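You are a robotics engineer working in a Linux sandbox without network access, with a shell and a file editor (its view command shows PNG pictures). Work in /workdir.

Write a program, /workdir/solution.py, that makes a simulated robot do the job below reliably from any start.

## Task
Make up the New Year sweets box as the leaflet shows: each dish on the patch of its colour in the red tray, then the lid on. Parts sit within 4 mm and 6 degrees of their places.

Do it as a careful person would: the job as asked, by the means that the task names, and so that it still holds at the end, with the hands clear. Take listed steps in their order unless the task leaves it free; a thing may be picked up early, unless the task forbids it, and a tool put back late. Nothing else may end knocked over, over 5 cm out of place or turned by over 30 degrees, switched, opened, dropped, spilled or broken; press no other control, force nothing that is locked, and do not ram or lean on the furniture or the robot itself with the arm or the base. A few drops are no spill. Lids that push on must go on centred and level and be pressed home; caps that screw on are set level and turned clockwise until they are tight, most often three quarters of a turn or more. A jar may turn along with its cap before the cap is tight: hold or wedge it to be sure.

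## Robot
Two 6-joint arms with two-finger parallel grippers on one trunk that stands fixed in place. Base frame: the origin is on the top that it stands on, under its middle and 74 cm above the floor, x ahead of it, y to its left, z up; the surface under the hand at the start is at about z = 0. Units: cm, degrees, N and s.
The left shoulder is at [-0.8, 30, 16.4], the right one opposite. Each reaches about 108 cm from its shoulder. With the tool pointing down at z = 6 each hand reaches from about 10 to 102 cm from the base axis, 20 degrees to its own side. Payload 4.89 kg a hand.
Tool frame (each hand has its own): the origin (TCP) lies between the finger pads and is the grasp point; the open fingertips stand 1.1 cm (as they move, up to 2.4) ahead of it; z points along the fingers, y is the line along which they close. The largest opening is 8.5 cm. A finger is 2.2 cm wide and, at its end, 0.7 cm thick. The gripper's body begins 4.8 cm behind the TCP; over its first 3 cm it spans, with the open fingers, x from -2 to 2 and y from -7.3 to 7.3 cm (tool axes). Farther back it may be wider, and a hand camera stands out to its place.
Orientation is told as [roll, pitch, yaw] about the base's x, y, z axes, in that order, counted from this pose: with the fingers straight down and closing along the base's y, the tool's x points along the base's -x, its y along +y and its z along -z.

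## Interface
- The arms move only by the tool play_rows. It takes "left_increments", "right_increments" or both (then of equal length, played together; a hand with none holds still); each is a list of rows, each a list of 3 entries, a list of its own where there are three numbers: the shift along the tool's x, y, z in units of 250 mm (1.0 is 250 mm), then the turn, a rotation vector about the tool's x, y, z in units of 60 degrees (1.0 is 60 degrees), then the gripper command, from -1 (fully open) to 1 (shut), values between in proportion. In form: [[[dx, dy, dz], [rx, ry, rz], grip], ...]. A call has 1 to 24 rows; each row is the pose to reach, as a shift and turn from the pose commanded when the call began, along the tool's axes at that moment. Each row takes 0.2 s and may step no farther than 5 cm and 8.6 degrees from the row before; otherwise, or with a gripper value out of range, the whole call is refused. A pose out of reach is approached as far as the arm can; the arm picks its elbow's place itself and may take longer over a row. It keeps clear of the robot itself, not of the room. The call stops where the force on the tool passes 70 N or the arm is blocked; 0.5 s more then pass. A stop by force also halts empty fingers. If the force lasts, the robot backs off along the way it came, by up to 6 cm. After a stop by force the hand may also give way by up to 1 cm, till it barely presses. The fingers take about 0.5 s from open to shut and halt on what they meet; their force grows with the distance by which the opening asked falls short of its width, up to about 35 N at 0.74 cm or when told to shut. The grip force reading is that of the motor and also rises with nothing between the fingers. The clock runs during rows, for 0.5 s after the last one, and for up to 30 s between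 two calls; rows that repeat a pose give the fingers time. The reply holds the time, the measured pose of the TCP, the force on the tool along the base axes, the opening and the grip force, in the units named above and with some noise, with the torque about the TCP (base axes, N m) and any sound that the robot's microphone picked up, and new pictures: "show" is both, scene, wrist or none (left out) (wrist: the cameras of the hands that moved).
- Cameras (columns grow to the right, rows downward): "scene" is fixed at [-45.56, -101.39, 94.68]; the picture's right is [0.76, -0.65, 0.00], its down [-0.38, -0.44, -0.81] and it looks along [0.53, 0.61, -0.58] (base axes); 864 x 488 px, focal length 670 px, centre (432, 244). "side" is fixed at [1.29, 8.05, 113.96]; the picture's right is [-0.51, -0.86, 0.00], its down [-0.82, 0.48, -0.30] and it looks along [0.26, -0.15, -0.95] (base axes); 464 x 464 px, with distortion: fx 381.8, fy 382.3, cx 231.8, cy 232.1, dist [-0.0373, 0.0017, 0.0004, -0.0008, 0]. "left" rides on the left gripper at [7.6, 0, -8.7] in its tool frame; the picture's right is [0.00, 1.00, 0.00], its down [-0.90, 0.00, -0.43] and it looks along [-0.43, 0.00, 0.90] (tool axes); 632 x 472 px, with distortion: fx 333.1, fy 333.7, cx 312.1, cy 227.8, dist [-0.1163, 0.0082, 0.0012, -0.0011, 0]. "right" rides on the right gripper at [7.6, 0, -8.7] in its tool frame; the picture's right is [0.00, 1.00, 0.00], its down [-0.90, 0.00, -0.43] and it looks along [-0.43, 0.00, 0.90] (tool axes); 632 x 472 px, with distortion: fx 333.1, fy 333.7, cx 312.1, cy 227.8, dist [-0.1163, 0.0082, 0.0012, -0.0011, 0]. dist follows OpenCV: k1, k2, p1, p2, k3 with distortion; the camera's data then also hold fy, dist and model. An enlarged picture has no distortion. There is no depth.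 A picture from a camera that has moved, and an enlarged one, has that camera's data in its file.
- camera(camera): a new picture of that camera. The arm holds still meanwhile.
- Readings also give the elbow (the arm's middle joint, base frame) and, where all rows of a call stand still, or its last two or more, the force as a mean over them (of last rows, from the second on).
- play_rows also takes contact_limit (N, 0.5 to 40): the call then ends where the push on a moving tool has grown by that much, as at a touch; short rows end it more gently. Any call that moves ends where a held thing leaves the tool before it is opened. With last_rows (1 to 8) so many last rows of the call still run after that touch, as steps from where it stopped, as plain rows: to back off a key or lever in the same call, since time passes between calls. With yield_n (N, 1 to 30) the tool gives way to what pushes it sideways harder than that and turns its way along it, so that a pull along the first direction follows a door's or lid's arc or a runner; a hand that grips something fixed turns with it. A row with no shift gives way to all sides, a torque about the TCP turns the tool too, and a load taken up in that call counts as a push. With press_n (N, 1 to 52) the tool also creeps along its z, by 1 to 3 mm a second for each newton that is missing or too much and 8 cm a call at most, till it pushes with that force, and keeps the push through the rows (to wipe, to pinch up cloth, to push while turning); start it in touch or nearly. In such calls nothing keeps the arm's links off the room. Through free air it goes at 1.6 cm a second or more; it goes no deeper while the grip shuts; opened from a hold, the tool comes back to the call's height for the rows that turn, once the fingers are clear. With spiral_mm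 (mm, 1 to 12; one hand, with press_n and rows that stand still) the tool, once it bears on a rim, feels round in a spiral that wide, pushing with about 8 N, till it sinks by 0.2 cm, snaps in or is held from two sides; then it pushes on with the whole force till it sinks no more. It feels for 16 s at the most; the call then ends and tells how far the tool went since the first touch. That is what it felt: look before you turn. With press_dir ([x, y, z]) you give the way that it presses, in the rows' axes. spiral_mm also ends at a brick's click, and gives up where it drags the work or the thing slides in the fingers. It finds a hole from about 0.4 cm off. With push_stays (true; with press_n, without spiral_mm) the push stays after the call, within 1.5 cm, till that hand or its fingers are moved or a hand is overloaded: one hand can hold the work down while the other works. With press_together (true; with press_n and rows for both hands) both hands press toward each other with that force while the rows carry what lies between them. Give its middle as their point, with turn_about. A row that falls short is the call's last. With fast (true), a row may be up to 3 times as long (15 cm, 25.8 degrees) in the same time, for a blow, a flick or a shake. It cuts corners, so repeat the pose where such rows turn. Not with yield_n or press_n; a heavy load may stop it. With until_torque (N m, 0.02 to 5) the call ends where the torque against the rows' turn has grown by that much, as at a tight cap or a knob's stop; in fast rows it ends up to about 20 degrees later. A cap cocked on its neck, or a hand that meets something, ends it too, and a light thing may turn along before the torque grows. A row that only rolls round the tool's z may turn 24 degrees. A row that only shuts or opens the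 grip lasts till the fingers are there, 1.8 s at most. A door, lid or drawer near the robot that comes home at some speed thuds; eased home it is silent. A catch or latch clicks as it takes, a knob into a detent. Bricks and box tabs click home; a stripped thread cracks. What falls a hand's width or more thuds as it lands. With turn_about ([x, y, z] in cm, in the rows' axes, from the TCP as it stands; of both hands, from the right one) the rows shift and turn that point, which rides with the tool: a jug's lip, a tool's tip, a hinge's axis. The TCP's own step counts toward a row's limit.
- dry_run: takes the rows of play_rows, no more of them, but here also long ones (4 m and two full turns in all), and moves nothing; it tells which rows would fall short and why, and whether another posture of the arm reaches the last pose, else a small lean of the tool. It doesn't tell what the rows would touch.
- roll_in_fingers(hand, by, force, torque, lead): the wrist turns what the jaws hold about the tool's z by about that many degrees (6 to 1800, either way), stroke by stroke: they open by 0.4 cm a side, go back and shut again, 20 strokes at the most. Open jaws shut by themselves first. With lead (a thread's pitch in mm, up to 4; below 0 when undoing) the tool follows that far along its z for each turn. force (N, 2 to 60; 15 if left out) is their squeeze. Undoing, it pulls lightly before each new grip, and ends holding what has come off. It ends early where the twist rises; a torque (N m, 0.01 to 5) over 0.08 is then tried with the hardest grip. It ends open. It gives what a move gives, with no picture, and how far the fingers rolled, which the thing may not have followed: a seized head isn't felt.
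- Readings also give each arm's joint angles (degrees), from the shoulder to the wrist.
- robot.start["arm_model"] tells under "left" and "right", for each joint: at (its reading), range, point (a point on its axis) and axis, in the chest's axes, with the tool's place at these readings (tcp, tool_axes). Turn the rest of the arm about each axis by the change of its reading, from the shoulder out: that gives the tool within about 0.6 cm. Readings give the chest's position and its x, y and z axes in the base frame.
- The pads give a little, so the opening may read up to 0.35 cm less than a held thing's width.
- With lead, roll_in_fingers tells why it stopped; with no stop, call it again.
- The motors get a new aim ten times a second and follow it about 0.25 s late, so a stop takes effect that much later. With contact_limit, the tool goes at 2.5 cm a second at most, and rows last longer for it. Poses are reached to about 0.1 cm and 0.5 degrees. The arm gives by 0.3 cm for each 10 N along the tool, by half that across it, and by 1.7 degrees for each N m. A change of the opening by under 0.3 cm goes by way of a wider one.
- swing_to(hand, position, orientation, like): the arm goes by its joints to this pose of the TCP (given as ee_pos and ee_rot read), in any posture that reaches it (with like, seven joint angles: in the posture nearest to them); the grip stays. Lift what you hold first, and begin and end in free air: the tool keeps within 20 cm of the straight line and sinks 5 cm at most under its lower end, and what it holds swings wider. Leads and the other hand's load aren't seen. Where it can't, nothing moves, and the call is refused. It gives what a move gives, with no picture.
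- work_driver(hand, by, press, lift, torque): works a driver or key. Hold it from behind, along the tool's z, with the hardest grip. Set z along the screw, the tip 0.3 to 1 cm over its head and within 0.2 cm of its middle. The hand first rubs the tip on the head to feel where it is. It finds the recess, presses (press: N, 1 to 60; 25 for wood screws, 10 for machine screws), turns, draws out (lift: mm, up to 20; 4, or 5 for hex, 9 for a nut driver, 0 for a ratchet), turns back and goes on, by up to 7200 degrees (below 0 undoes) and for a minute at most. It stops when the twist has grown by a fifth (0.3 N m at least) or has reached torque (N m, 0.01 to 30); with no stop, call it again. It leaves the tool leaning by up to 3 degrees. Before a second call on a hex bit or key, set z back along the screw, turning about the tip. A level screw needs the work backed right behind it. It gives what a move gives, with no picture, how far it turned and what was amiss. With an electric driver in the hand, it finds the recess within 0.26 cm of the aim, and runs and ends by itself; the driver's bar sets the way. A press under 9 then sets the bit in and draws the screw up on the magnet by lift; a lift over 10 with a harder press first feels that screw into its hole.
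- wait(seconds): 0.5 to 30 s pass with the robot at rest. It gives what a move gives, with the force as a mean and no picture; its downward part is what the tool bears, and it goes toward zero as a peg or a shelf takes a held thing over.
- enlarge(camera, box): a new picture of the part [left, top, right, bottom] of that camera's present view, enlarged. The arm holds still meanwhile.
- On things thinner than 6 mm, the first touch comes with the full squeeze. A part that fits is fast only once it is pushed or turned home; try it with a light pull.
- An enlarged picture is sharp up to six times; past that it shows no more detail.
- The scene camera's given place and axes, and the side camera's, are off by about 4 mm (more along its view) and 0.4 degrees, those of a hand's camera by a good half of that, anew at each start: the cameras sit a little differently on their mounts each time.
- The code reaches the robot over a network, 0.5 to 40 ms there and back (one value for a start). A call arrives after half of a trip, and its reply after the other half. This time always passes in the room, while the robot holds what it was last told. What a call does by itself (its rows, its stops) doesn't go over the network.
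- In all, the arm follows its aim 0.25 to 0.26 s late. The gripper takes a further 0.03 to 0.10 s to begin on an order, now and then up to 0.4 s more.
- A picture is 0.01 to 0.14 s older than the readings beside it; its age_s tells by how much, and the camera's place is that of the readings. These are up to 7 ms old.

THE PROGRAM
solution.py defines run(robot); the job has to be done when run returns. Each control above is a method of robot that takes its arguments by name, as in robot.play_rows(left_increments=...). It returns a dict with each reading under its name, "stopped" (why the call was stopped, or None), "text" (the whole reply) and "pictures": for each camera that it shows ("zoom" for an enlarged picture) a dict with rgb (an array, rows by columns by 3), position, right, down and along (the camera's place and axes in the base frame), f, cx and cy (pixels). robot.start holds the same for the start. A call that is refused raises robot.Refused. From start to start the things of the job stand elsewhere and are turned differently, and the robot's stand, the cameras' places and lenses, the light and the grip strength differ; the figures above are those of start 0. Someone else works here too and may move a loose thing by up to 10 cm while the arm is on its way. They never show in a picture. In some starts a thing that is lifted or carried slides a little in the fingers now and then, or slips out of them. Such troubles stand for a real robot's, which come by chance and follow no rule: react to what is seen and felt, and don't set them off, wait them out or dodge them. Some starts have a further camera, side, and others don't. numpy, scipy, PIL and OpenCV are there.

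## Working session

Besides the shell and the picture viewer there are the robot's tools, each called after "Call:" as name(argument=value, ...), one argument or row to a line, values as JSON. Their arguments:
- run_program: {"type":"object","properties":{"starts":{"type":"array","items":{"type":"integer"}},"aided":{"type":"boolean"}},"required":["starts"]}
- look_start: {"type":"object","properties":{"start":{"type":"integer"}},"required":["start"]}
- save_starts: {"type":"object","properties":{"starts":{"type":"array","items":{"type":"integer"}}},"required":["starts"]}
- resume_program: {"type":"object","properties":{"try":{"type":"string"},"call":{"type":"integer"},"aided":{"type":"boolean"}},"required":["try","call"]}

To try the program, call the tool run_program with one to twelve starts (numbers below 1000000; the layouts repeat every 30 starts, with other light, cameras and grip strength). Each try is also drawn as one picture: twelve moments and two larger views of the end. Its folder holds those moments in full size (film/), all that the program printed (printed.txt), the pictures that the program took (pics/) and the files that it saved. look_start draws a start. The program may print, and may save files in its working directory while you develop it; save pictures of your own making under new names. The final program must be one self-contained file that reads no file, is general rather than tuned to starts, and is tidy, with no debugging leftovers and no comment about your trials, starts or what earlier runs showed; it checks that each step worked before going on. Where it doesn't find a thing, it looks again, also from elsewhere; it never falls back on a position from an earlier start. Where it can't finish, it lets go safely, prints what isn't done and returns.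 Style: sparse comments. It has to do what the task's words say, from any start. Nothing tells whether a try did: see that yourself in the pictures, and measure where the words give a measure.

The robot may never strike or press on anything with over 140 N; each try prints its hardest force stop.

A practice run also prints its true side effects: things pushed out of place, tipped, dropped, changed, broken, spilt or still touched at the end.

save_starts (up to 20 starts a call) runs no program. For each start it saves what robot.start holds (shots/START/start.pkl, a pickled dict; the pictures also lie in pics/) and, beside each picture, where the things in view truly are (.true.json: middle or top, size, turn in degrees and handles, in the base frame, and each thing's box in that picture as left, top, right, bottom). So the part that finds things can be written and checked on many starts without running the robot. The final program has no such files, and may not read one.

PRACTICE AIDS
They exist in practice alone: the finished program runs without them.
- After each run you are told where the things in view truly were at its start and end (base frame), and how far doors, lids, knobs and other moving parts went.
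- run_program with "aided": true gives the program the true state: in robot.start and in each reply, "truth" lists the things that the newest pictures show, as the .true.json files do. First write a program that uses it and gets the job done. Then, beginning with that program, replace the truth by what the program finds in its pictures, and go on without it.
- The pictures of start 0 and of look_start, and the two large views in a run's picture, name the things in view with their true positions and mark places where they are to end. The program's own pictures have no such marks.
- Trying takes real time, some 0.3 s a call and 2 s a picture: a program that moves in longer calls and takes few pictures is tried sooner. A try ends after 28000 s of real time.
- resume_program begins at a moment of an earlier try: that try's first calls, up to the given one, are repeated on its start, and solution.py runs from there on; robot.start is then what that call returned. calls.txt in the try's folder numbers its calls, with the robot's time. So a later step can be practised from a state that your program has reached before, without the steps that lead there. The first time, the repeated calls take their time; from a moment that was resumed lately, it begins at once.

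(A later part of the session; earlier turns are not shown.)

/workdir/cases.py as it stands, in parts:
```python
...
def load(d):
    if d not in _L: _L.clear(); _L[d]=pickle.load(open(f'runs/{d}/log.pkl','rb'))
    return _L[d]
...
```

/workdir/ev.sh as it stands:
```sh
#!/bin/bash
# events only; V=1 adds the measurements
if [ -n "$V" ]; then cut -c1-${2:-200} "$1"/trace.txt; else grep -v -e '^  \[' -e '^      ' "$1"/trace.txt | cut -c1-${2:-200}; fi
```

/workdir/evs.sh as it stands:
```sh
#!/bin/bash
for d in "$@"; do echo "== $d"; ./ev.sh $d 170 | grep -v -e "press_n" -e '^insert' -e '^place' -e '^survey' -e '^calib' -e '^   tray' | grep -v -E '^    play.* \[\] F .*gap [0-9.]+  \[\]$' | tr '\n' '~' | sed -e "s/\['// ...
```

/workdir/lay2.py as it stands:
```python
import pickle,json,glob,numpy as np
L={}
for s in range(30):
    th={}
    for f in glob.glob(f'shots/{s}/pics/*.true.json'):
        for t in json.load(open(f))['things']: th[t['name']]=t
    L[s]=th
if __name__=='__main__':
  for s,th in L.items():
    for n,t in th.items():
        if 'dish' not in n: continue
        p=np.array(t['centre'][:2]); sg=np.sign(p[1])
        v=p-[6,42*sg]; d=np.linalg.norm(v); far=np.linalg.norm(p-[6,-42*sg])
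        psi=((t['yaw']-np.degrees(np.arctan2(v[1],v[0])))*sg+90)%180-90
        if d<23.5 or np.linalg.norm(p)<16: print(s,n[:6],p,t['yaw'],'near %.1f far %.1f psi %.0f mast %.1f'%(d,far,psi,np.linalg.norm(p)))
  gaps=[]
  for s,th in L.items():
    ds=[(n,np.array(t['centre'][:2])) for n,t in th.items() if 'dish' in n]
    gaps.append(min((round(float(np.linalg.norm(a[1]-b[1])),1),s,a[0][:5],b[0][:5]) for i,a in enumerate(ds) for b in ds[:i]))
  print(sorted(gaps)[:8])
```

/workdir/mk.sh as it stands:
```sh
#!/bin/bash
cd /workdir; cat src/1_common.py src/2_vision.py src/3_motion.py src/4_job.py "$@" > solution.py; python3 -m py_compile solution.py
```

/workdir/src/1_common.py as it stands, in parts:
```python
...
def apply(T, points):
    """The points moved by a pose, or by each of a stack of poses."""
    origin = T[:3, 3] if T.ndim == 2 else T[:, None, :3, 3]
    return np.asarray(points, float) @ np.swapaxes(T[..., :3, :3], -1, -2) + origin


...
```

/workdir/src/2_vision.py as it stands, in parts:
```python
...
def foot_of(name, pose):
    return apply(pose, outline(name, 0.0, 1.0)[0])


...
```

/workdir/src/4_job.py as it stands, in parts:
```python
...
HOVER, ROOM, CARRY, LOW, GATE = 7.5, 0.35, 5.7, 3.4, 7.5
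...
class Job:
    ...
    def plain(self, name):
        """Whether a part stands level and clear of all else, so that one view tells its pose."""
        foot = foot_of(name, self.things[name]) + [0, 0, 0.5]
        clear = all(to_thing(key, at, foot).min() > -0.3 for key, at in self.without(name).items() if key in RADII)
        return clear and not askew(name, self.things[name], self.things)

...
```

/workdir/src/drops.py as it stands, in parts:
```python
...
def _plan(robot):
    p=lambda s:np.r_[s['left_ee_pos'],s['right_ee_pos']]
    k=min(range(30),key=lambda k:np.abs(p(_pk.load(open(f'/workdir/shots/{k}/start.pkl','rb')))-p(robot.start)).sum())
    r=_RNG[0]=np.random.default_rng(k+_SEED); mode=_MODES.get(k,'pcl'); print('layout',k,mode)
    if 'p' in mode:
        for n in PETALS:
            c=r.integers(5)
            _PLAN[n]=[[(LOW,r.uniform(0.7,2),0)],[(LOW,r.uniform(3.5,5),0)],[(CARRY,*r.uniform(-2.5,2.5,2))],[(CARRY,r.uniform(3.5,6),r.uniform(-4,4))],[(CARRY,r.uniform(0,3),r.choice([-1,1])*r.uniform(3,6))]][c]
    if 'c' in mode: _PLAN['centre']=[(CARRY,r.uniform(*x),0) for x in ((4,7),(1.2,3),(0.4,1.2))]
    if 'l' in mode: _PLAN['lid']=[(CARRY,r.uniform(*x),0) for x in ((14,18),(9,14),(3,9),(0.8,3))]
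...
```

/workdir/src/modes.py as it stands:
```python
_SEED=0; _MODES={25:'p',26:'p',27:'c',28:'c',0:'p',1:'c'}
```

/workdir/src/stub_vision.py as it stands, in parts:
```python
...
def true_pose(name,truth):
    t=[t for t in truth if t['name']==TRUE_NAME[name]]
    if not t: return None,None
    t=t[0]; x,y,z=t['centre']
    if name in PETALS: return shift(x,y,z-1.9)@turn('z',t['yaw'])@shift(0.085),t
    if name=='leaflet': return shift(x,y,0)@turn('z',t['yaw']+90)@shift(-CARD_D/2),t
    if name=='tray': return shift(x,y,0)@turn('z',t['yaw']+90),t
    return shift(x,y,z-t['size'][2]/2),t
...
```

```bash
cd /workdir && ./evs.sh runs/030_start{109,90,96,98,100,102,105,107} | cut -c1-330
```

```text
== runs/030_start109
pick purple@97  S:purple@97  P:purple@139  P:yellow@185  P:pink@253  P:blue@299  S:blue@299  P:blue@322  P:green@366  P:centre@421
    dry_run no right [[18.7, 28.2, 12.2], [18.7, 28.2, 4.7]]
    dry_run no right [[30.0, 0.0, 36.0], [18.7, 28.2, 12.2], [18.7, 28.2, 4.7]]
    dry_run no right [[22.0, 0.0, 36.0], [18.7, 28.2, 12.2], [18.7, 28.2, 4.7]]
    no way right [18.69 28.17 12.2 ] yaw 150 lean 180
    dry_run no right [[18.7, 28.2, 12.2], [18.7, 28.2, 4.7]]
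    dry_run no right [[30.0, 0.0, 36.0], [18.7, 28.2, 12.2], [18.7, 28.2, 4.7]]
    dry_run no right [[22.0, 0.0, 36.0], [18.7, 28.2, 12.2], [18.7, 28.2, 4.7]]
    no way right [18.69 28.17 12.2 ] yaw -165 lean 180
    dry_run no right [[18.7, 28.2, 12.2], [18.7, 28.2, 4.7]]
    dry_run no right [[30.0, 0.0, 36.0], [18.7, 28.2, 12.2], [18.7, 28.2, 4.7]]
    dry_run no right [[18.7, 28.2, 12.0], [18.7, 28.2, 12.2], [18.7, 28.2, 4.7]]
    no way right [18.69 28.17 12.2 ] yaw 165 lean 180
    dry_run no right [[18.7, 28.2, 12.2], [18.7, 28.2, 4.7]]
    dry_run no right [[30.0, 0.0, 36.0], [18.7, 28.2, 12.2], [18.7, 28.2, 4.7]]
    dry_run no right [[18.7, 28.2, 12.0], [18.7, 28.2, 12.2], [18.7, 28.2, 4.7]]
    no way right [18.69 28.17 12.2 ] yaw -180 lean 180  S:centre@431  P:centre@456  R@489  P:lid@498
The sweets box is made up.
real 928 s cpu 169 s looks 70
== runs/030_start90
pick purple@92  P:yellow@159  P:pink@208  P:blue@260  S:blue@260  P:blue@282  P:green@322  P:centre@372  R@409  P:lid@430
The sweets box is made up.
real 843 s cpu 136 s looks 66
== runs/030_start96
pick purple@93  S:purple@93  P:purple@139
    play left to [14.59 16.1   9.65] at [14.57 16.03  9.65] [] F [-0.5, -0.5, 0.6] M [0.0, -0.02, 0.01] gap 0.01 stopped in row 3 (left hand): the held thing left the too
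the purple part has slipped from the fingers  rec:left@165  I:purple@166  R@171  P:purple@175
    play left to [30.   -8.    9.51] at [24.14  0.02  9.53] [] F [-0.4, 1.1, -0.2] M [-0.03, -0.01, 0.04] gap 0.02 stopped in row 9 (left hand): the held thing left the t
the purple part has slipped from the fingers  rec:left@200  I:purple@201
    target purple NOT SEEN  R@212  P:purple@216  P:yellow@261  S:yellow@261  P:yellow@282  P:pink@339  S:pink@339  P:pink@358  P:blue@404  P:green@461  P:centre@515  R@551  P:lid@571
The sweets box is made up.
real 1077 s cpu 205 s looks 81
== runs/030_start98
pick purple@89  P:yellow@166  P:pink@223  S:pink@223  P:pink@251  P:blue@302  S:blue@302  P:blue@323  P:green@371  P:centre@424  R@465  P:lid@486
The sweets box is made up.
real 925 s cpu 164 s looks 68
== runs/030_start100
pick purple@91  S:purple@91  P:purple@137  P:yellow@192  P:pink@246  P:blue@298  S:blue@298  P:blue@318  P:green@377  P:centre@422  R@459  P:lid@482
The sweets box is made up.
real 934 s cpu 172 s looks 69
== runs/030_start102
pick purple@91  P:yellow@158  P:pink@213  P:blue@259  S:blue@259  P:blue@282  P:green@324  P:centre@379
the centre part lies otherwise than it had been seen  P:centre@401  R@438  P:lid@450
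The sweets box is made up.
real 863 s cpu 135 s looks 69
== runs/030_start105
pick purple@93  S:purple@93  P:purple@135  P:yellow@182  S:yellow@182  P:yellow@205  P:pink@261  S:pink@261
    TRAY moved by 0.39 0.1  ERR [ 0.24  0.26 -0.  ] yaw -0.3 tilt 0.0/0  P:pink@280
    TRAY moved by 0.36 0.3  ERR [-0.06  0.07 -0.  ] yaw 0.0 tilt 0.0/0  P:blue@336  S:blue@336  P:blue@358  P:green@408  P:centre@467  R@500  P:lid@513
The sweets box is made up.
real 973 s cpu 160 s looks 72
== runs/030_start107
pick purple@94  P:yellow@162  S:yellow@162  P:yellow@182
    play left to [32.61 51.57  9.45] at [32.58 51.48  9.45] [] F [-0.2, -1.1, 0.7] M [-0.03, -0.02, 0.0] gap 0.0 stopped in row 3 (left hand): the held thing left the too
the yellow part has slipped from the fingers  rec:left@202  I:yellow@203  R@205  P:yellow@219
    play left to [31.99 52.13  9.53] at [32.05 52.25  9.55] [] F [0.8, -0.1, -0.7] M [-0.01, -0.01, -0.02] gap 0.0 stopped in row 3 (left hand): the held thing left the t
the yellow part has slipped from the fingers  rec:left@237  I:yellow@239  R@240  P:yellow@254
the yellow part has slipped from the fingers  rec:left@288
    play left to [33.99 17.68 14.3 ] at [33.84 17.82  8.14] [] F [0.1, 0.1, -0.1] M [-0.03, 0.01, -0.01] gap 0.01 stopped in row 3 (left hand): the held thing left the to  I:yellow@289  R@292  P:pink@304  P:blue@355  S:blue@355  P:blue@378  P:green@435
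    play left to [39.16 30.77  9.49] at [39.17 30.72  9.51] [] F [0.1, 0.0, 0.2] M [-0.02, 0.0, 0.02] gap 0.0 stopped in row 3 (left hand): the held thing left the tool; 
the green part has slipped from the fingers  rec:left@465  I:green@466  R@469  P:green@483
    play left to [21.15 19.86  9.55] at [29.28 25.19  9.39] [] F [0.2, -0.3, -0.1] M [0.01, 0.03, 0.02] gap 0.0 stopped in row 11 (left hand): the held thing left the too
the green part has slipped from the fingers  rec:left@506  I:green@507  R@517  P:green@532  P:centre@583  R@624  P:lid@645
The sweets box is made up.
real 1184 s cpu 207 s looks 101
```

```bash
cd /workdir && grep -n -A32 "pick \['yellow'\] t=254" runs/030_start107/trace.txt | cut -c1-260; grep -c "left the too" runs/0[12]*/printed.txt runs/0[23]*/trace.txt 2>/dev/null | grep -v ":0"
```

```text
85:pick ['yellow'] t=254
86-  [38] t=260 call 154 look left advance/pick/confirm [31.6 51.  11.4] gap 7.22
87-      saw yellow [31.53 51.06  0.  ] yaw 27.5 tilt 0.0  m 0 off seat 33.51 44.4  ERR [-0.04  0.02  0.  ] yaw -0.5 tilt 0.0/0
88-  [39] t=263 call 156 look left advance/pick/confirm [31.6 51.1  5.8] gap 7.22
89-      saw yellow [31.52 51.03  0.  ] yaw 27.6 tilt 0.0  m 0 off seat 33.49 44.3  ERR [-0.06 -0.01  0.  ] yaw -0.4 tilt 0.0/0
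90-place ['left', 'yellow'] t=269
91-  [40] t=270 call 161 look left advance/place/measure_hold [31.6 51.1  5.1] gap 5.59
92-      held yellow change [ 0.   -0.01 -0.05] 0.5 vs seat [31.04 12.61  0.54] yaw -44.4 tilt 0.2 tray [32.03 11.93] -0.1  ERR [-0.01  0.01  0.04] yaw -0.6 tilt 0.2/0
93-  [41] t=275 call 165 look left carry/<genexpr>/measure_hold [36.1 24.7  9.5] gap 5.59
94-      held yellow change [-0.02  0.    0.  ] 0.2 vs seat [7.33 0.07 4.98] yaw -0.1 tilt 0.1 tray [31.98 11.89] -0.2  ERR [-0.05 -0.    0.08] yaw -0.4 tilt 0.1/0
95-  [42] t=278 call 167 look left carry/<genexpr>/measure_hold [36.2 24.8  7.4] gap 5.59
96-      held yellow change [ 0.04 -0.03 -0.  ] 0.2 vs seat [7.53 0.01 2.88] yaw 0.5 tilt 0.3 tray [31.99 11.9 ] -0.3  ERR [-0.   -0.04  0.08] yaw 0.1 tilt 0.3/0
97-insert ['left', 'yellow'] t=284
98-  [43] t=284 call 169 look left place/insert/measure_hold [33.9 17.7  7.3] gap 5.59
99-      held yellow change [-0.01  0.01  0.01] 0.2 vs seat [0.02 0.   2.82] yaw -0.1 tilt 0.2 tray [31.99 11.93] -0.2  ERR [-0.05 -0.03  0.02] yaw -0.3 tilt 0.2/1
100-the yellow part has slipped from the fingers
101-recover ['left'] t=288
102-    play left to [33.99 17.68 14.3 ] at [33.84 17.82  8.14] [] F [0.1, 0.1, -0.1] M [-0.03, 0.01, -0.01] gap 0.01 stopped in row 3 (left hand): the held thing left the tool; the comman []
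103-inspect ['yellow'] t=289
104-  [44] t=292 call 177 look left inspect/study/views_of [36.7 17.7 18.1] gap 0.01
105-      saw yellow [33.88 17.48  0.6 ] yaw 71.8 tilt 0.0  m 0 off seat 0.16 0.1  ERR [-0.05 -0.    0.  ] yaw -0.2 tilt 0.0/0
106-review [] t=292
107-  [45] t=296 call 180 look left recover/review/views_of [33.7 11.8 22.8] gap 0.01
108-  [46] t=300 call 183 look left recover/review/views_round [46.8  4.2 17.4] gap 0.01
109-  [47] t=304 call 186 look left recover/review/views_round [33.3 27.8 17.9] gap 0.01
110-      lev purple z 0.54 m 3.6  ERR [ 0.03 -0.11 -0.06] yaw -0.2 tilt 0.5/0
111-pick ['pink'] t=304
112-  [48] t=315 call 193 look right advance/pick/confirm [17.  -8.7 11.4] gap 7.19
113-      saw pink [16.95 -8.21 -0.  ] yaw -93.0 tilt 0.0  m 0 off seat 29.37 93.9  ERR [ 0.06 -0.13 -0.  ] yaw -0.0 tilt 0.0/0
114-  [49] t=319 call 195 look right advance/pick/confirm [16.8 -8.3  6. ] gap 7.19
115-      saw pink [16.97 -8.19  0.  ] yaw -93.0 tilt 0.0  m 0 off seat 29.34 93.9  ERR [ 0.08 -0.11  0.  ] yaw -0.0 tilt 0.0/0
116-place ['right', 'pink'] t=325
117-  [50] t=326 call 200 look right advance/place/measure_hold [17.1 -8.3  5.1] gap 5.63
runs/013_start0/printed.txt:2
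runs/013_start19/printed.txt:4
runs/013_start26/printed.txt:6
runs/016_start6/printed.txt:3
runs/020_start0/printed.txt:2
runs/022_start10/printed.txt:3
runs/022_start11/printed.txt:3
runs/022_start12/printed.txt:3
runs/022_start4/printed.txt:6
runs/022_start5/printed.txt:3
runs/022_start7/printed.txt:1
runs/024_start19/printed.txt:1
runs/024_start21/printed.txt:1
runs/024_start22/printed.txt:1
runs/026_start23/trace.txt:6
runs/026_start26/trace.txt:5
runs/026_start29/trace.txt:2
runs/027_start25/trace.txt:1
runs/027_start26/trace.txt:1
runs/027_start28/trace.txt:8
runs/030_start107/trace.txt:5
runs/030_start96/trace.txt:2
```

```bash
cd /workdir && python3 - <<'EOF'
s=open('src/4_job.py').read()
s=s.replace("foot = foot_of(name, self.things[name]) + [0, 0, 0.5]","foot = foot_of(name, self.things[name]) + [0, 0, 0.35]")
open('src/4_job.py','w').write(s)
s=open('src/drops.py').read()
s=s.replace("c=r.integers(5)","c=r.integers(6)").replace("r.choice([-1,1])*r.uniform(3,6))]][c]","r.choice([-1,1])*r.uniform(3,6))],[(LOW,r.uniform(0.3,0.8),0)]][c]")
s=s.replace("for x in ((4,7),(1.2,3),(0.4,1.2))","for x in ((1.2,2),(0.6,1.2))")
open('src/drops.py','w').write(s)
EOF
echo "_SEED=100; _MODES={2:'p',3:'p',4:'p',5:'p',7:'c',9:'c'}" > src/modes.py && ./mk.sh src/dev.py src/drops.py src/modes.py
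```

```text
(no output)
```

Call:
run_program(
  starts=[2,3,4,5,7,9],
  aided=true,
)

```text
start 2: the program ran to its end; ended at 1367 s after 686 calls; force stops 0; side effects: none; picture: runs/031_start2/film.png
truly, at the start (base frame, cm): pink petal dish middle [10.2, -13.2, 1.9], turned 135.0 degrees; yellow petal dish middle [20.0, 34.6, 1.9], turned -70.0 degrees; green petal dish middle [37.4, 30.1, 1.9], turned 74.0 degrees; blue petal dish middle [23.7, -27.9, 1.9], turned -95.0 degrees; purple petal dish middle [31.8, 20.8, 1.9], turned 98.0 degrees; round centre dish middle [7.6, 13.5, 1.9], turned 74.0 degrees; gift tray lid middle [40.9, -30.7, 3.6], turned -90.0 degrees; leaflet middle [62.4, -3.0, 13.3], turned -90.0 degrees; round gift tray middle [32.0, -3.0, 1.1], turned -90.0 degrees
truly, at the end (base frame, cm): pink petal dish middle [37.9, -2.9, 2.5], turned 0.0 degrees; yellow petal dish middle [33.8, 2.4, 2.5], turned 72.0 degrees; green petal dish middle [27.2, 0.4, 2.5], turned 145.0 degrees; blue petal dish middle [27.3, -6.5, 2.5], turned -143.0 degrees; purple petal dish middle [33.9, -8.6, 2.5], turned -72.0 degrees; round centre dish middle [32.0, -3.0, 2.5], turned 73.0 degrees; gift tray lid middle [32.1, -3.1, 4.2], turned -91.0 degrees
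The sweets box is made up.
real 2821 s cpu 779 s looks 156

start 3: the program ran to its end; ended at 2254 s after 1107 calls; force stops 0; side effects: none; picture: runs/031_start3/film.png
truly, at the start (base frame, cm): pink petal dish middle [26.8, -16.4, 1.9], turned -170.0 degrees; yellow petal dish middle [22.7, 32.5, 1.9], turned -99.0 degrees; green petal dish middle [41.7, 22.6, 1.9], turned 83.0 degrees; blue petal dish middle [19.4, -27.6, 1.9], turned -101.0 degrees; purple petal dish middle [24.3, 22.8, 1.9], turned -101.0 degrees; round centre dish middle [56.1, 30.9, 1.9], turned -161.0 degrees; gift tray lid middle [42.5, -24.0, 3.6], turned -90.0 degrees; leaflet middle [62.4, 2.0, 13.3], turned -90.0 degrees; round gift tray middle [32.0, 2.0, 1.1], turned -90.0 degrees
truly, at the end (base frame, cm): pink petal dish middle [37.8, 2.0, 2.5], turned 0.0 degrees; yellow petal dish middle [34.0, 7.6, 2.5], turned 71.0 degrees; green petal dish middle [27.2, 5.4, 2.5], turned 144.0 degrees; blue petal dish middle [27.3, -1.4, 2.5], turned -144.0 degrees; purple petal dish middle [33.9, -3.6, 2.5], turned -72.0 degrees; round centre dish middle [32.0, 2.0, 2.5], turned -170.0 degrees; gift tray lid middle [32.1, 1.9, 4.2], turned -94.0 degrees
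The sweets box is made up.
real 4881 s cpu 1809 s looks 255

start 4: the program ran to its end; ended at 1542 s after 800 calls; force stops 0; side effects: none; picture: runs/031_start4/film.png
truly, at the start (base frame, cm): pink petal dish middle [10.0, -21.8, 1.9], turned -11.0 degrees; yellow petal dish middle [35.1, 47.0, 1.9], turned 85.0 degrees; green petal dish middle [36.7, 26.6, 1.9], turned -125.0 degrees; blue petal dish middle [29.5, -23.9, 1.9], turned -111.0 degrees; purple petal dish middle [17.5, 26.7, 1.9], turned -49.0 degrees; round centre dish middle [46.6, 38.0, 1.9], turned 4.0 degrees; gift tray lid middle [49.8, -26.1, 3.6], turned 5.0 degrees; leaflet middle [59.6, 8.6, 13.3], turned -85.0 degrees; round gift tray middle [32.0, 7.0, 1.1], turned -90.0 degrees
truly, at the end (base frame, cm): pink petal dish middle [37.9, 7.1, 2.5], turned 1.0 degrees; yellow petal dish middle [33.8, 12.6, 2.5], turned 72.0 degrees; green petal dish middle [27.3, 10.5, 2.5], turned 144.0 degrees; blue petal dish middle [27.4, 3.6, 2.5], turned -144.0 degrees; purple petal dish middle [33.9, 1.5, 2.5], turned -72.0 degrees; round centre dish middle [32.0, 7.0, 2.5], turned 6.0 degrees; gift tray lid middle [32.1, 7.0, 4.2], turned 5.0 degrees
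The sweets box is made up.
real 2987 s cpu 675 s looks 172

start 5: the program ran to its end; ended at 1512 s after 781 calls; force stops 0; side effects: none; picture: runs/031_start5/film.png
truly, at the start (base frame, cm): pink petal dish middle [16.3, -16.5, 1.9], turned -130.0 degrees; yellow petal dish middle [21.1, 37.3, 1.9], turned 130.0 degrees; green petal dish middle [42.6, 20.6, 1.9], turned -30.0 degrees; blue petal dish middle [18.6, -28.8, 1.9], turned 55.0 degrees; purple petal dish middle [13.5, 10.6, 1.9], turned 34.0 degrees; round centre dish middle [39.7, 39.2, 1.9], turned -71.0 degrees; gift tray lid middle [40.7, -25.2, 3.6], turned -98.0 degrees; leaflet middle [62.4, 2.0, 13.3], turned -90.0 degrees; round gift tray middle [32.0, 2.0, 1.1], turned -90.0 degrees
truly, at the end (base frame, cm): pink petal dish middle [37.8, 1.9, 2.5], turned 0.0 degrees; yellow petal dish middle [33.9, 7.5, 2.5], turned 71.0 degrees; green petal dish middle [27.2, 5.4, 2.5], turned 144.0 degrees; blue petal dish middle [27.3, -1.5, 2.5], turned -144.0 degrees; purple petal dish middle [33.8, -3.6, 2.5], turned -72.0 degrees; round centre dish middle [32.0, 2.0, 2.5], turned -70.0 degrees; gift tray lid middle [32.1, 2.0, 4.2], turned -99.0 degrees
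The sweets box is made up.
real 3331 s cpu 1013 s looks 180

start 7: the program ran to its end; ended at 862 s after 468 calls; force stops 0; side effects: none; picture: runs/031_start7/film.png
truly, at the start (base frame, cm): pink petal dish middle [22.0, -18.8, 1.9], turned -78.0 degrees; yellow petal dish middle [23.1, 27.4, 1.9], turned -23.0 degrees; green petal dish middle [40.3, 27.0, 1.9], turned 20.0 degrees; blue petal dish middle [23.6, -33.3, 1.9], turned 103.0 degrees; purple petal dish middle [21.2, 47.2, 1.9], turned 71.0 degrees; round centre dish middle [50.9, 34.0, 1.9], turned 65.0 degrees; gift tray lid middle [50.5, -33.6, 3.6], turned -61.0 degrees; leaflet middle [60.1, 6.2, 13.3], turned -91.0 degrees; round gift tray middle [32.0, 2.0, 1.1], turned -90.0 degrees
truly, at the end (base frame, cm): pink petal dish middle [37.9, 2.2, 2.5], turned 0.0 degrees; yellow petal dish middle [33.8, 7.6, 2.5], turned 71.0 degrees; green petal dish middle [27.3, 5.5, 2.5], turned 146.0 degrees; blue petal dish middle [27.3, -1.4, 2.5], turned -142.0 degrees; purple petal dish middle [33.8, -3.6, 2.5], turned -72.0 degrees; round centre dish middle [32.0, 2.0, 2.5], turned 69.0 degrees; gift tray lid middle [32.1, 2.0, 4.2], turned -61.0 degrees
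The sweets box is made up.
real 1729 s cpu 354 s looks 108

start 9: the program ran to its end; ended at 954 s after 508 calls; force stops 0; side effects: none; picture: runs/031_start9/film.png
truly, at the start (base frame, cm): pink petal dish middle [29.2, -21.9, 1.9], turned 78.0 degrees; yellow petal dish middle [4.8, 17.8, 1.9], turned -76.0 degrees; green petal dish middle [56.4, 34.0, 1.9], turned 124.0 degrees; blue petal dish middle [21.8, -35.2, 1.9], turned 129.0 degrees; purple petal dish middle [29.0, 20.7, 1.9], turned 150.0 degrees; round centre dish middle [42.1, 41.8, 1.9], turned -32.0 degrees; gift tray lid middle [51.9, -32.3, 3.6], turned -90.0 degrees; leaflet middle [60.7, 2.4, 13.3], turned -89.0 degrees
truly, at the end (base frame, cm): pink petal dish middle [37.9, 2.1, 2.5], turned 0.0 degrees; yellow petal dish middle [33.8, 7.6, 2.5], turned 71.0 degrees; green petal dish middle [27.3, 5.5, 2.5], turned 146.0 degrees; blue petal dish middle [27.2, -1.4, 2.5], turned -144.0 degrees; purple petal dish middle [33.9, -3.6, 2.5], turned -72.0 degrees; round centre dish middle [32.0, 2.0, 2.5], turned -35.0 degrees; gift tray lid middle [32.0, 2.0, 4.2], turned -90.0 degrees
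The sweets box is made up.
real 1873 s cpu 404 s looks 117
```

```bash
cd /workdir; rm -rf src_old6; cp -r src src_old6; python3 sq.py 031_start{2,3,4,5,7,9}
```

```text
== 031_start2

drop purple z 5.7 off -1.0 0.9 | <has slipped from the> 18o(e0.6 9/11) STUDY(6v..23 [1.8  4.03] e0.1 11/11 24s) 24o(e0.6 6/11) STUDY(6v..29 [1.82 3.96] e0.0 12/11 24s) PICK PLACE INSERT 
drop yellow z 3.4 off 1.1 0.0 | <has slipped from the> 39o(e0.1 0/0) STUDY(7v..45 [0.24 5.79] e0.1 0/0 30s) 46o(e0.1 0/0) STUDY(7v..52 [0.24 6.24] e0.1 0/0 30s) PICK 53c(e0.1 0/0) 54c(e0.1 0/0) PLACE 
drop pink z 3.4 off 4.4 0.0 | <has slipped from the> 56o- 57o- 58o(e0.2 36/35) STUDY(7v..62 [0.   0.85] e0.1 36/35 85s) 63o- 64o(e0.1 36/35) 65o(e2.2 26/35) STUDY(6v..69 [0.   0.88] e0.2 33/35 67s) LIFT_OUT PUT_DOWN 70o(e0.1 0/0) PICK 75c(e0.0 0/0) 76c(e0.1 0/0) PLACE INSERT 
drop blue z 5.7 off -1.0 -2.1 | <has slipped from the> 87o(e1.0 0/13) STUDY(6v..92 [1.94 3.24] e0.0 14/13 25s) 93o(e1.0 0/13) STUDY(6v..98 [1.9  3.28] e0.0 14/13 27s) PICK PLACE INSERT 
drop green z 5.7 off 4.4 0.5 | <has slipped from the> 106o-..109o- STUDY(10v..115 [0.   0.73] e0.1 91/90 115s) 116o-..119o- STUDY(8v..123 [0.   0.75] e0.0 86/90 86s) LIFT_OUT PUT_DOWN 124o(e0.0 0/0) PICK 129c(e0.1 0/0) 130c(e0.1 0/0) PLACE INSERT
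== 031_start3

drop purple z 5.7 off 3.8 -1.7 | <has slipped from the> 18o-..21o- STUDY(9v..26 [0.   0.84] e0.2 89/90 101s) 27o-..30o- STUDY(9v..35 [0.   0.81] e0.3 90/90 98s) LIFT_OUT PUT_DOWN 36o(e0.1 0/0) PICK 38c(e0.0 0/0) <lies otherwise than it> PICK SLIDE 39c(e0.1 0/0) 40(e0.1 0/0) PICK 41c(e0.1 0/0) 42c(e0.1 0/0) PLACE INSERT 
drop yellow z 3.4 off 1.7 0.0 | <has slipped from the> 51o(e0.1 28/28) STUDY(6v..56 [0.34 4.47] e0.1 28/28 27s) 57o(e0.1 28/28) STUDY(6v..62 [0.36 4.61] e0.1 28/28 26s) LIFT_OUT PUT_DOWN 63o(e0.1 0/0) PICK 68c(e0.1 0/0) 69c(e0.0 0/0) PLACE INSERT 
drop pink z 5.7 off 4.5 -2.7 | <has slipped from the> 78o-..81o- STUDY(8v..85 [0.   0.97] e0.2 92/90 89s) 86o-..89o- STUDY(8v..93 [0.   0.93] e0.2 92/90 92s) LIFT_OUT PUT_DOWN 94o(e0.0 0/0) PICK 99c(e0.1 0/0) 100c(e0.0 0/0) PLACE INSERT 
drop blue z 5.7 off 4.1 -3.0 | <has slipped from the> 111o-..114o- STUDY(10v..120 [0.   0.83] e0.1 88/90 114s) 121o-..124o- STUDY(9v..129 [0.   0.85] e0.1 89/90 96s) LIFT_OUT PUT_DOWN 130o-..133o- STUDY(9v..138 [0.   0.82] e0.2 90/90 95s) 139o-..142o- STUDY(9v..147 [0.   0.84] e0.1 89/90 97s) LIFT_OUT PUT_DOWN 148o-..151o- STUDY(9v..156 [0.   0.82] e0.1 88/90 91s) 157o-..160o- STUDY(9v..165 [0.   0.84] e0.1 88/90 101s) LIFT_OUT PUT_DOWN 166o(e0.0 0/0) PICK 171c(e0.1 0/0) 172c(e0.1 0/0) PLACE INSERT 
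drop green z 5.7 off -1.9 -1.7 | <has slipped from the> 181o-..184o- STUDY(9v..189 [0.   0.72] e0.1 61/60 88s) 190o-..193o- STUDY(9v..198 [0.   0.73] e0.2 56/60 98s) LIFT_OUT PUT_DOWN <has slipped from the> 199o-..202o- STUDY(9v..207 [0.   0.65] e0.1 68/73 97s) 208o-..211o- STUDY(9v..216 [0.   0.66] e0.1 66/73 93s) LIFT_OUT PUT_DOWN 217o(e0.1 0/0) PICK 222c(e0.1 0/0) 223c(e0.1 0/0) PLACE INSERT
== 031_start4

drop purple z 5.7 off 1.2 4.9 | <has slipped from the> 20o(e0.1 9/11) STUDY(6v..25 [0.1  4.45] e0.1 11/11 25s) 26o(e0.2 10/11) STUDY(6v..31 [0.11 4.29] e0.1 11/11 24s) PICK PLACE INSERT 
drop yellow z 5.7 off 1.6 -1.4 | <has slipped from the> 40o(e0.0 28/28) STUDY(5v..44 [0.37 4.49] e0.0 28/28 19s) 45o(e0.0 28/28) STUDY(5v..49 [0.22 4.67] e0.0 28/28 19s) LIFT_OUT PUT_DOWN <has slipped from the> 50o(e0.0 23/23) STUDY(6v..55 [0.19 6.49] e0.0 23/23 26s) 56o(e0.0 23/23) STUDY(6v..61 [0.27 6.44] e0.0 23/23 27s) LIFT_OUT PUT_DOWN 62o(e0.1 0/0) PICK 67c(e0.0 0/0) 68c(e0.0 0/0) PLACE INSERT 
drop pink z 3.4 off 1.0 0.0 | <has slipped from the> 79o(e0.2 28/26) STUDY(4v..82 [0.23 4.28] e0.0 26/26 14s) 83o(e0.6 15/26) STUDY(4v..86 [0.23 4.08] e0.0 26/26 13s) LIFT_OUT PUT_DOWN 87o(e0.1 0/0) PICK 92c(e0.0 0/0) 93c(e0.0 0/0) PLACE INSERT 
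drop blue z 5.7 off -1.0 1.0 | <has slipped from the> 102o-..105o- STUDY(10v..111 [0.  0.8] e0.1 58/58 122s) 112o(e0.7 52/58) STUDY(7v..118 [0.   0.74] e0.1 58/58 75s) LIFT_OUT PUT_DOWN 119o(e0.0 0/0) PICK 124c(e0.1 0/0) 125c(e0.1 0/0) PLACE INSERT 
drop green z 5.7 off 2.0 -0.2 | <has slipped from the> 134o(e0.1 30/31) STUDY(5v..138 [0.3  5.33] e0.1 30/31 20s) 139o(e0.1 30/31) STUDY(5v..143 [0.23 5.33] e0.1 30/31 20s) LIFT_OUT PUT_DOWN 144o(e0.1 0/0) PICK 149c(e0.1 0/0) 150c(e0.1 0/0) PLACE INSERT
== 031_start5

drop purple z 3.4 off 3.6 0.0 | <has slipped from the> 18o-..21o- STUDY(9v..26 [0.   0.81] e0.2 87/90 104s) 27o-..30o- STUDY(9v..35 [0.   0.79] e0.2 87/90 97s) LIFT_OUT PUT_DOWN 36o(e0.1 0/0) PICK 38c(e0.1 0/0) 39c(e0.1 0/0) PLACE INSERT 
drop yellow z 5.7 off -1.2 -0.9 | <has slipped from the> 50o(e0.1 12/13) STUDY(6v..55 [0.18 5.12] e0.1 13/13 26s) 56o(e0.0 13/13) STUDY(6v..61 [0.24 5.08] e0.1 13/13 25s) PICK PLACE INSERT 
drop pink z 5.7 off 1.1 4.1 | <has slipped from the> 69o-..72o- STUDY(10v..78 [0.   0.95] e0.1 91/90 113s) 79o-..82o- STUDY(8v..86 [0.   0.93] e0.1 91/90 90s) LIFT_OUT PUT_DOWN 87o(e0.1 0/0) PICK 92c(e0.1 0/0) 93c(e0.1 0/0) PLACE INSERT 
drop green z 5.7 off 1.8 1.8 | <has slipped from the> 138o(e0.1 7/7) STUDY(7v..144 [0.18 4.32] e0.1 7/7 29s) 145o(e0.9 4/7) STUDY(7v..151 [0.15 4.38] e0.1 7/7 30s) PICK LIFT_OUT PUT_DOWN 152o(e0.0 0/0) PICK 157c(e0.1 0/0) 158c(e0.1 0/0) PLACE INSERT
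== 031_start7

drop centre z 5.7 off 1.7 0.0 | <has slipped from the> 60o- 61o(e1.7 34/50) 62o- STUDY(8v..68 [0.72 0.64] e0.2 42/50 65s) 69o- 70o(e1.8 34/50) 71o- STUDY(8v..77 [0.85 0.62] e0.2 45/50 58s) LIFT_OUT PUT_DOWN 78o(e0.0 0/0) PICK 83c(e0.0 0/0) 84c(e0.1 0/0) PLACE <has slipped from the> 86o(e0.1 0/0) PICK 91c(e0.1 0/0) 92c(e0.1 0/0) PLACE INSERT
== 031_start9

drop centre z 5.7 off 1.6 0.0 | <has slipped from the> 55o- 56o(e0.8 2/43) 57o(e1.5 30/43) STUDY(8v..63 [1.11 0.66] e0.1 35/43 66s) 64o-..67o- STUDY(10v..73 [0.82 0.62] e0.1 36/43 74s) LIFT_OUT PUT_DOWN 74o(e0.0 0/0) PICK 79c(e0.0 0/0) 80c(e0.1 0/0) PLACE 
drop centre z 5.7 off 1.1 0.0 | <has slipped from the> 82o(e0.0 12/12) STUDY(7v..88 [0.43 2.8 ] e0.1 12/12 10s) 89o(e0.1 13/12) STUDY(7v..95 [0.47 2.72] e0.0 12/12 9s) PICK LIFT_OUT PUT_DOWN 96o(e0.1 0/0) PICK 101c(e0.1 0/0) 102c(e0.1 0/0) PLACE INSERT
```

```bash
cd /workdir && for d in 031_start3 031_start2 031_start5 027_start26; do echo == $d; grep -A14 "^lift_out" runs/$d/trace.txt | grep -v "^  \[" | awk '/^lift_out/{on=1} on{print} /saw|STUDY|NOT SEEN/{on=0}' | grep -v -e "^recover" -e "^put_down" -e "^inspect" | cut -c1-170; done
```

```text
== 031_start3
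lift_out ['purple'] t=250
      touch right to [44.03 -4.41  4.14] at [44.12 -4.35  5.65] ['contact_limit'] F [0.6, 0.4, 0.5] M [0.0, -0.01, 0.05] gap 3.78 stopped in row 6 (right hand): the force
      saw purple [43.26 -8.14 -0.  ] yaw -96.5 tilt 0.0  m 0 off seat 10.43 24.4  ERR [-0.03 -0.05 -0.  ] yaw 0.5 tilt 0.0/0
lift_out ['yellow'] t=522
      touch left to [25.05 15.42  2.99] at [24.95 15.35  4.06] ['contact_limit'] F [-0.6, -0.3, 0.4] M [0.06, 0.06, 0.0] gap 5.59 stopped in row 7 (left hand): the force 
      saw yellow [24.97 15.3   0.  ] yaw 75.5 tilt 0.0  m 0 off seat 11.74 3.3  ERR [0.05 0.02 0.  ] yaw 0.5 tilt 0.0/0
lift_out ['pink'] t=810
      touch right to [44.43 -7.95  3.09] at [44.58 -8.03  4.23] ['contact_limit'] F [0.0, 0.5, 0.6] M [0.02, -0.02, -0.01] gap 3.81 stopped in row 7 (right hand): the for
      saw pink [43.11 -7.92 -0.  ] yaw 0.4 tilt 0.0  m 0 off seat 11.15 0.4  ERR [ 0.03 -0.02 -0.  ] yaw 0.4 tilt 0.0/0
lift_out ['blue'] t=1115
      touch left to [17.02 -4.26  3.73] at [17.01 -4.27  4.72] ['contact_limit'] F [0.1, -0.3, 0.2] M [0.04, 0.03, -0.02] gap 3.79 stopped in row 5 (left hand): the force
    target blue NOT SEEN
lift_out ['blue'] t=1297
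      touch left to [17.04 -4.34  3.56] at [16.91 -4.3   4.56] ['contact_limit'] F [0.7, 0.7, -0.6] M [0.0, -0.02, -0.01] gap 3.82 stopped in row 6 (left hand): the force
    target blue NOT SEEN
lift_out ['blue'] t=1477
      touch left to [ 18.87 -12.33   3.13] at [ 18.9  -12.42   4.17] ['contact_limit'] F [0.0, -0.1, 1.1] M [-0.03, 0.03, -0.02] gap 3.8 stopped in row 7 (left hand): the
      saw blue [ 19.6  -11.81   0.  ] yaw -151.1 tilt 0.0  m 0 off seat 12.85 7.0  ERR [-0.02  0.03  0.  ] yaw -0.1 tilt 0.0/0
lift_out ['green'] t=1771
    play left to [29.98  7.86 12.18] at [29.92  7.84 12.19] [] F [-0.6, -0.9, 0.2] M [0.0, 0.02, -0.01] gap 0.02 stopped in row 3 (left hand): the held thing left the too
the green part has slipped from the fingers
    target green NOT SEEN
lift_out ['green'] t=1951
      touch left to [26.71 14.15  5.23] at [26.66 14.34  6.27] ['contact_limit'] F [-0.1, -1.1, -0.3] M [0.01, -0.05, 0.02] gap 3.8 stopped in row 8 (left hand): the forc
      saw green [23.18 13.56 -0.  ] yaw 163.7 tilt 0.0  m 0 off seat 9.02 19.7  ERR [-0.03 -0.06 -0.  ] yaw -0.3 tilt 0.0/0
== 031_start2
lift_out ['pink'] t=594
      touch left to [ 45.08 -10.79   1.96] at [ 45.13 -10.83   3.04] ['contact_limit'] F [0.0, 0.0, 0.7] M [-0.02, -0.01, -0.02] gap 5.85 stopped in row 7 (left hand): th
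      saw pink [ 45.15 -11.97  -0.  ] yaw -2.1 tilt 0.0  m 0 off seat 11.48 2.2  ERR [-0.04  0.04 -0.  ] yaw -0.1 tilt 0.0/0
lift_out ['green'] t=1087
      touch left to [18.26 10.17  3.16] at [18.22 10.21  4.2 ] ['contact_limit'] F [-0.7, 0.7, 0.8] M [0.02, 0.06, -0.03] gap 3.8 stopped in row 7 (left hand): the force 
      saw green [17.85 10.14 -0.  ] yaw 143.0 tilt 0.0  m 0 off seat 13.43 1.4  ERR [ 0.02 -0.01 -0.  ] yaw -0.0 tilt 0.0/0
== 031_start5
lift_out ['purple'] t=257
      touch right to [ 26.18 -11.92   3.62] at [ 26.14 -11.89   4.85] ['contact_limit'] F [-0.7, 0.2, 0.6] M [0.01, 0.02, -0.01] gap 3.86 stopped in row 7 (right hand): t
      saw purple [ 27.18 -12.53   0.  ] yaw -73.9 tilt 0.0  m 0 off seat 11.10 2.0  ERR [-0.05 -0.05  0.  ] yaw 0.1 tilt 0.0/0
lift_out ['pink'] t=701
      touch left to [44.85 -6.06  3.11] at [44.9  -6.16  4.39] ['contact_limit'] F [-0.7, -0.1, 0.9] M [0.02, -0.02, -0.01] gap 3.8 stopped in row 7 (left hand): the forc
      saw pink [45.52 -5.93 -0.  ] yaw 29.7 tilt 0.0  m 0 off seat 10.88 30.0  ERR [ 0.05 -0.07 -0.  ] yaw -0.3 tilt 0.0/0
lift_out ['blue'] t=1012
      touch right to [ 16.67 -10.34   3.24] at [ 16.53 -10.32   4.24] ['contact_limit'] F [0.3, -0.4, 1.7] M [0.0, 0.06, -0.04] gap 3.81 stopped in row 7 (right hand): th
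      saw blue [ 16.55 -10.42   0.  ] yaw -153.0 tilt 0.0  m 0 off seat 13.89 8.7  ERR [ 0.02 -0.08  0.  ] yaw -0.0 tilt 0.0/0
lift_out ['green'] t=1280
      touch left to [19.19  8.9   3.86] at [19.2   8.84  4.96] ['contact_limit'] F [0.3, -0.6, 0.5] M [0.04, 0.02, -0.03] gap 5.64 stopped in row 7 (left hand): the force
      saw green [18.72  8.23 -0.  ] yaw 147.2 tilt 0.0  m 0 off seat 8.87 3.6  ERR [-0.01 -0.01 -0.  ] yaw 0.2 tilt 0.0/0
== 027_start26
lift_out ['pink'] t=657
      touch right to [41.65 -3.57  3.68] at [41.67 -3.53  4.7 ] ['contact_limit'] F [-0.6, 0.6, 0.4] M [0.0, -0.01, 0.04] gap 3.81 stopped in row 6 (right hand): the forc
    target pink NOT SEEN
lift_out ['pink'] t=815
      touch left to [ 39.55 -15.43   3.21] at [ 39.5  -15.45   4.24] ['contact_limit'] F [-0.4, 0.1, -0.4] M [-0.02, 0.0, -0.01] gap 3.79 stopped in row 7 (left hand): th
    play left to [36. 27. 58.] at [36.15 27.25 57.66] [] F [0.0, -0.3, -0.4] M [0.01, 0.01, 0.0] gap 4.59  []
      saw pink [ 39.52 -15.41  -0.  ] yaw 13.2 tilt 0.0  m 0 off seat 14.04 13.1  ERR [ 0.03 -0.03 -0.  ] yaw 0.2 tilt 0.0/0
lift_out ['blue'] t=1096
      touch right to [ 17.53 -19.67   3.11] at [ 17.48 -19.68   4.26] ['contact_limit'] F [1.0, 0.3, 1.5] M [0.01, 0.02, 0.03] gap 3.77 stopped in row 7 (right hand): the
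      saw blue [ 17.33 -19.37   0.  ] yaw -146.9 tilt 0.0  m 0 off seat 13.79 2.8  ERR [-0.   -0.02  0.  ] yaw 0.1 tilt 0.0/0
lift_out ['green'] t=1381
      touch left to [20.79  7.96  5.4 ] at [20.83  7.93  6.39] ['contact_limit'] F [-0.3, 0.8, -0.4] M [-0.01, -0.03, 0.0] gap 3.81 stopped in row 7 (left hand): the forc
      saw green [15.87  9.16 -0.  ] yaw 126.5 tilt 0.0  m 0 off seat 10.74 17.5  ERR [ 0.02 -0.01 -0.  ] yaw -0.5 tilt 0.0/0
```

```bash
cd /workdir && cat > t49.py <<'EOF'
"""leaflet faces, rectified from the scene picture"""
from vz import *
from lay2 import L
ims=[]
for k in range(30):
    s=pickle.load(open(f'shots/{k}/start.pkl','rb')); p=s['pictures']['scene']
    T,_=true_pose('leaflet',list(L[k].values()))
    u,v=np.meshgrid(np.linspace(21,-21,315),np.linspace(26.5,13,110))
    P=apply(T,np.stack([0.5*v,u,v],-1))-p['position']; z=P@np.array(p['along'])
    mx=(P@np.array(p['right']))/z*p['f']+p['cx']; my=(P@np.array(p['down']))/z*p['f']+p['cy']
    ims.append(cv2.remap(p['rgb'][:,:,::-1].copy(),mx.astype(np.float32),my.astype(np.float32),cv2.INTER_CUBIC))
cv2.imwrite('/tmp/m.png',np.vstack([np.hstack(ims[i:i+5]) for i in range(0,30,5)]))
EOF
python3 t49.py
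```

```text
(no output)
```

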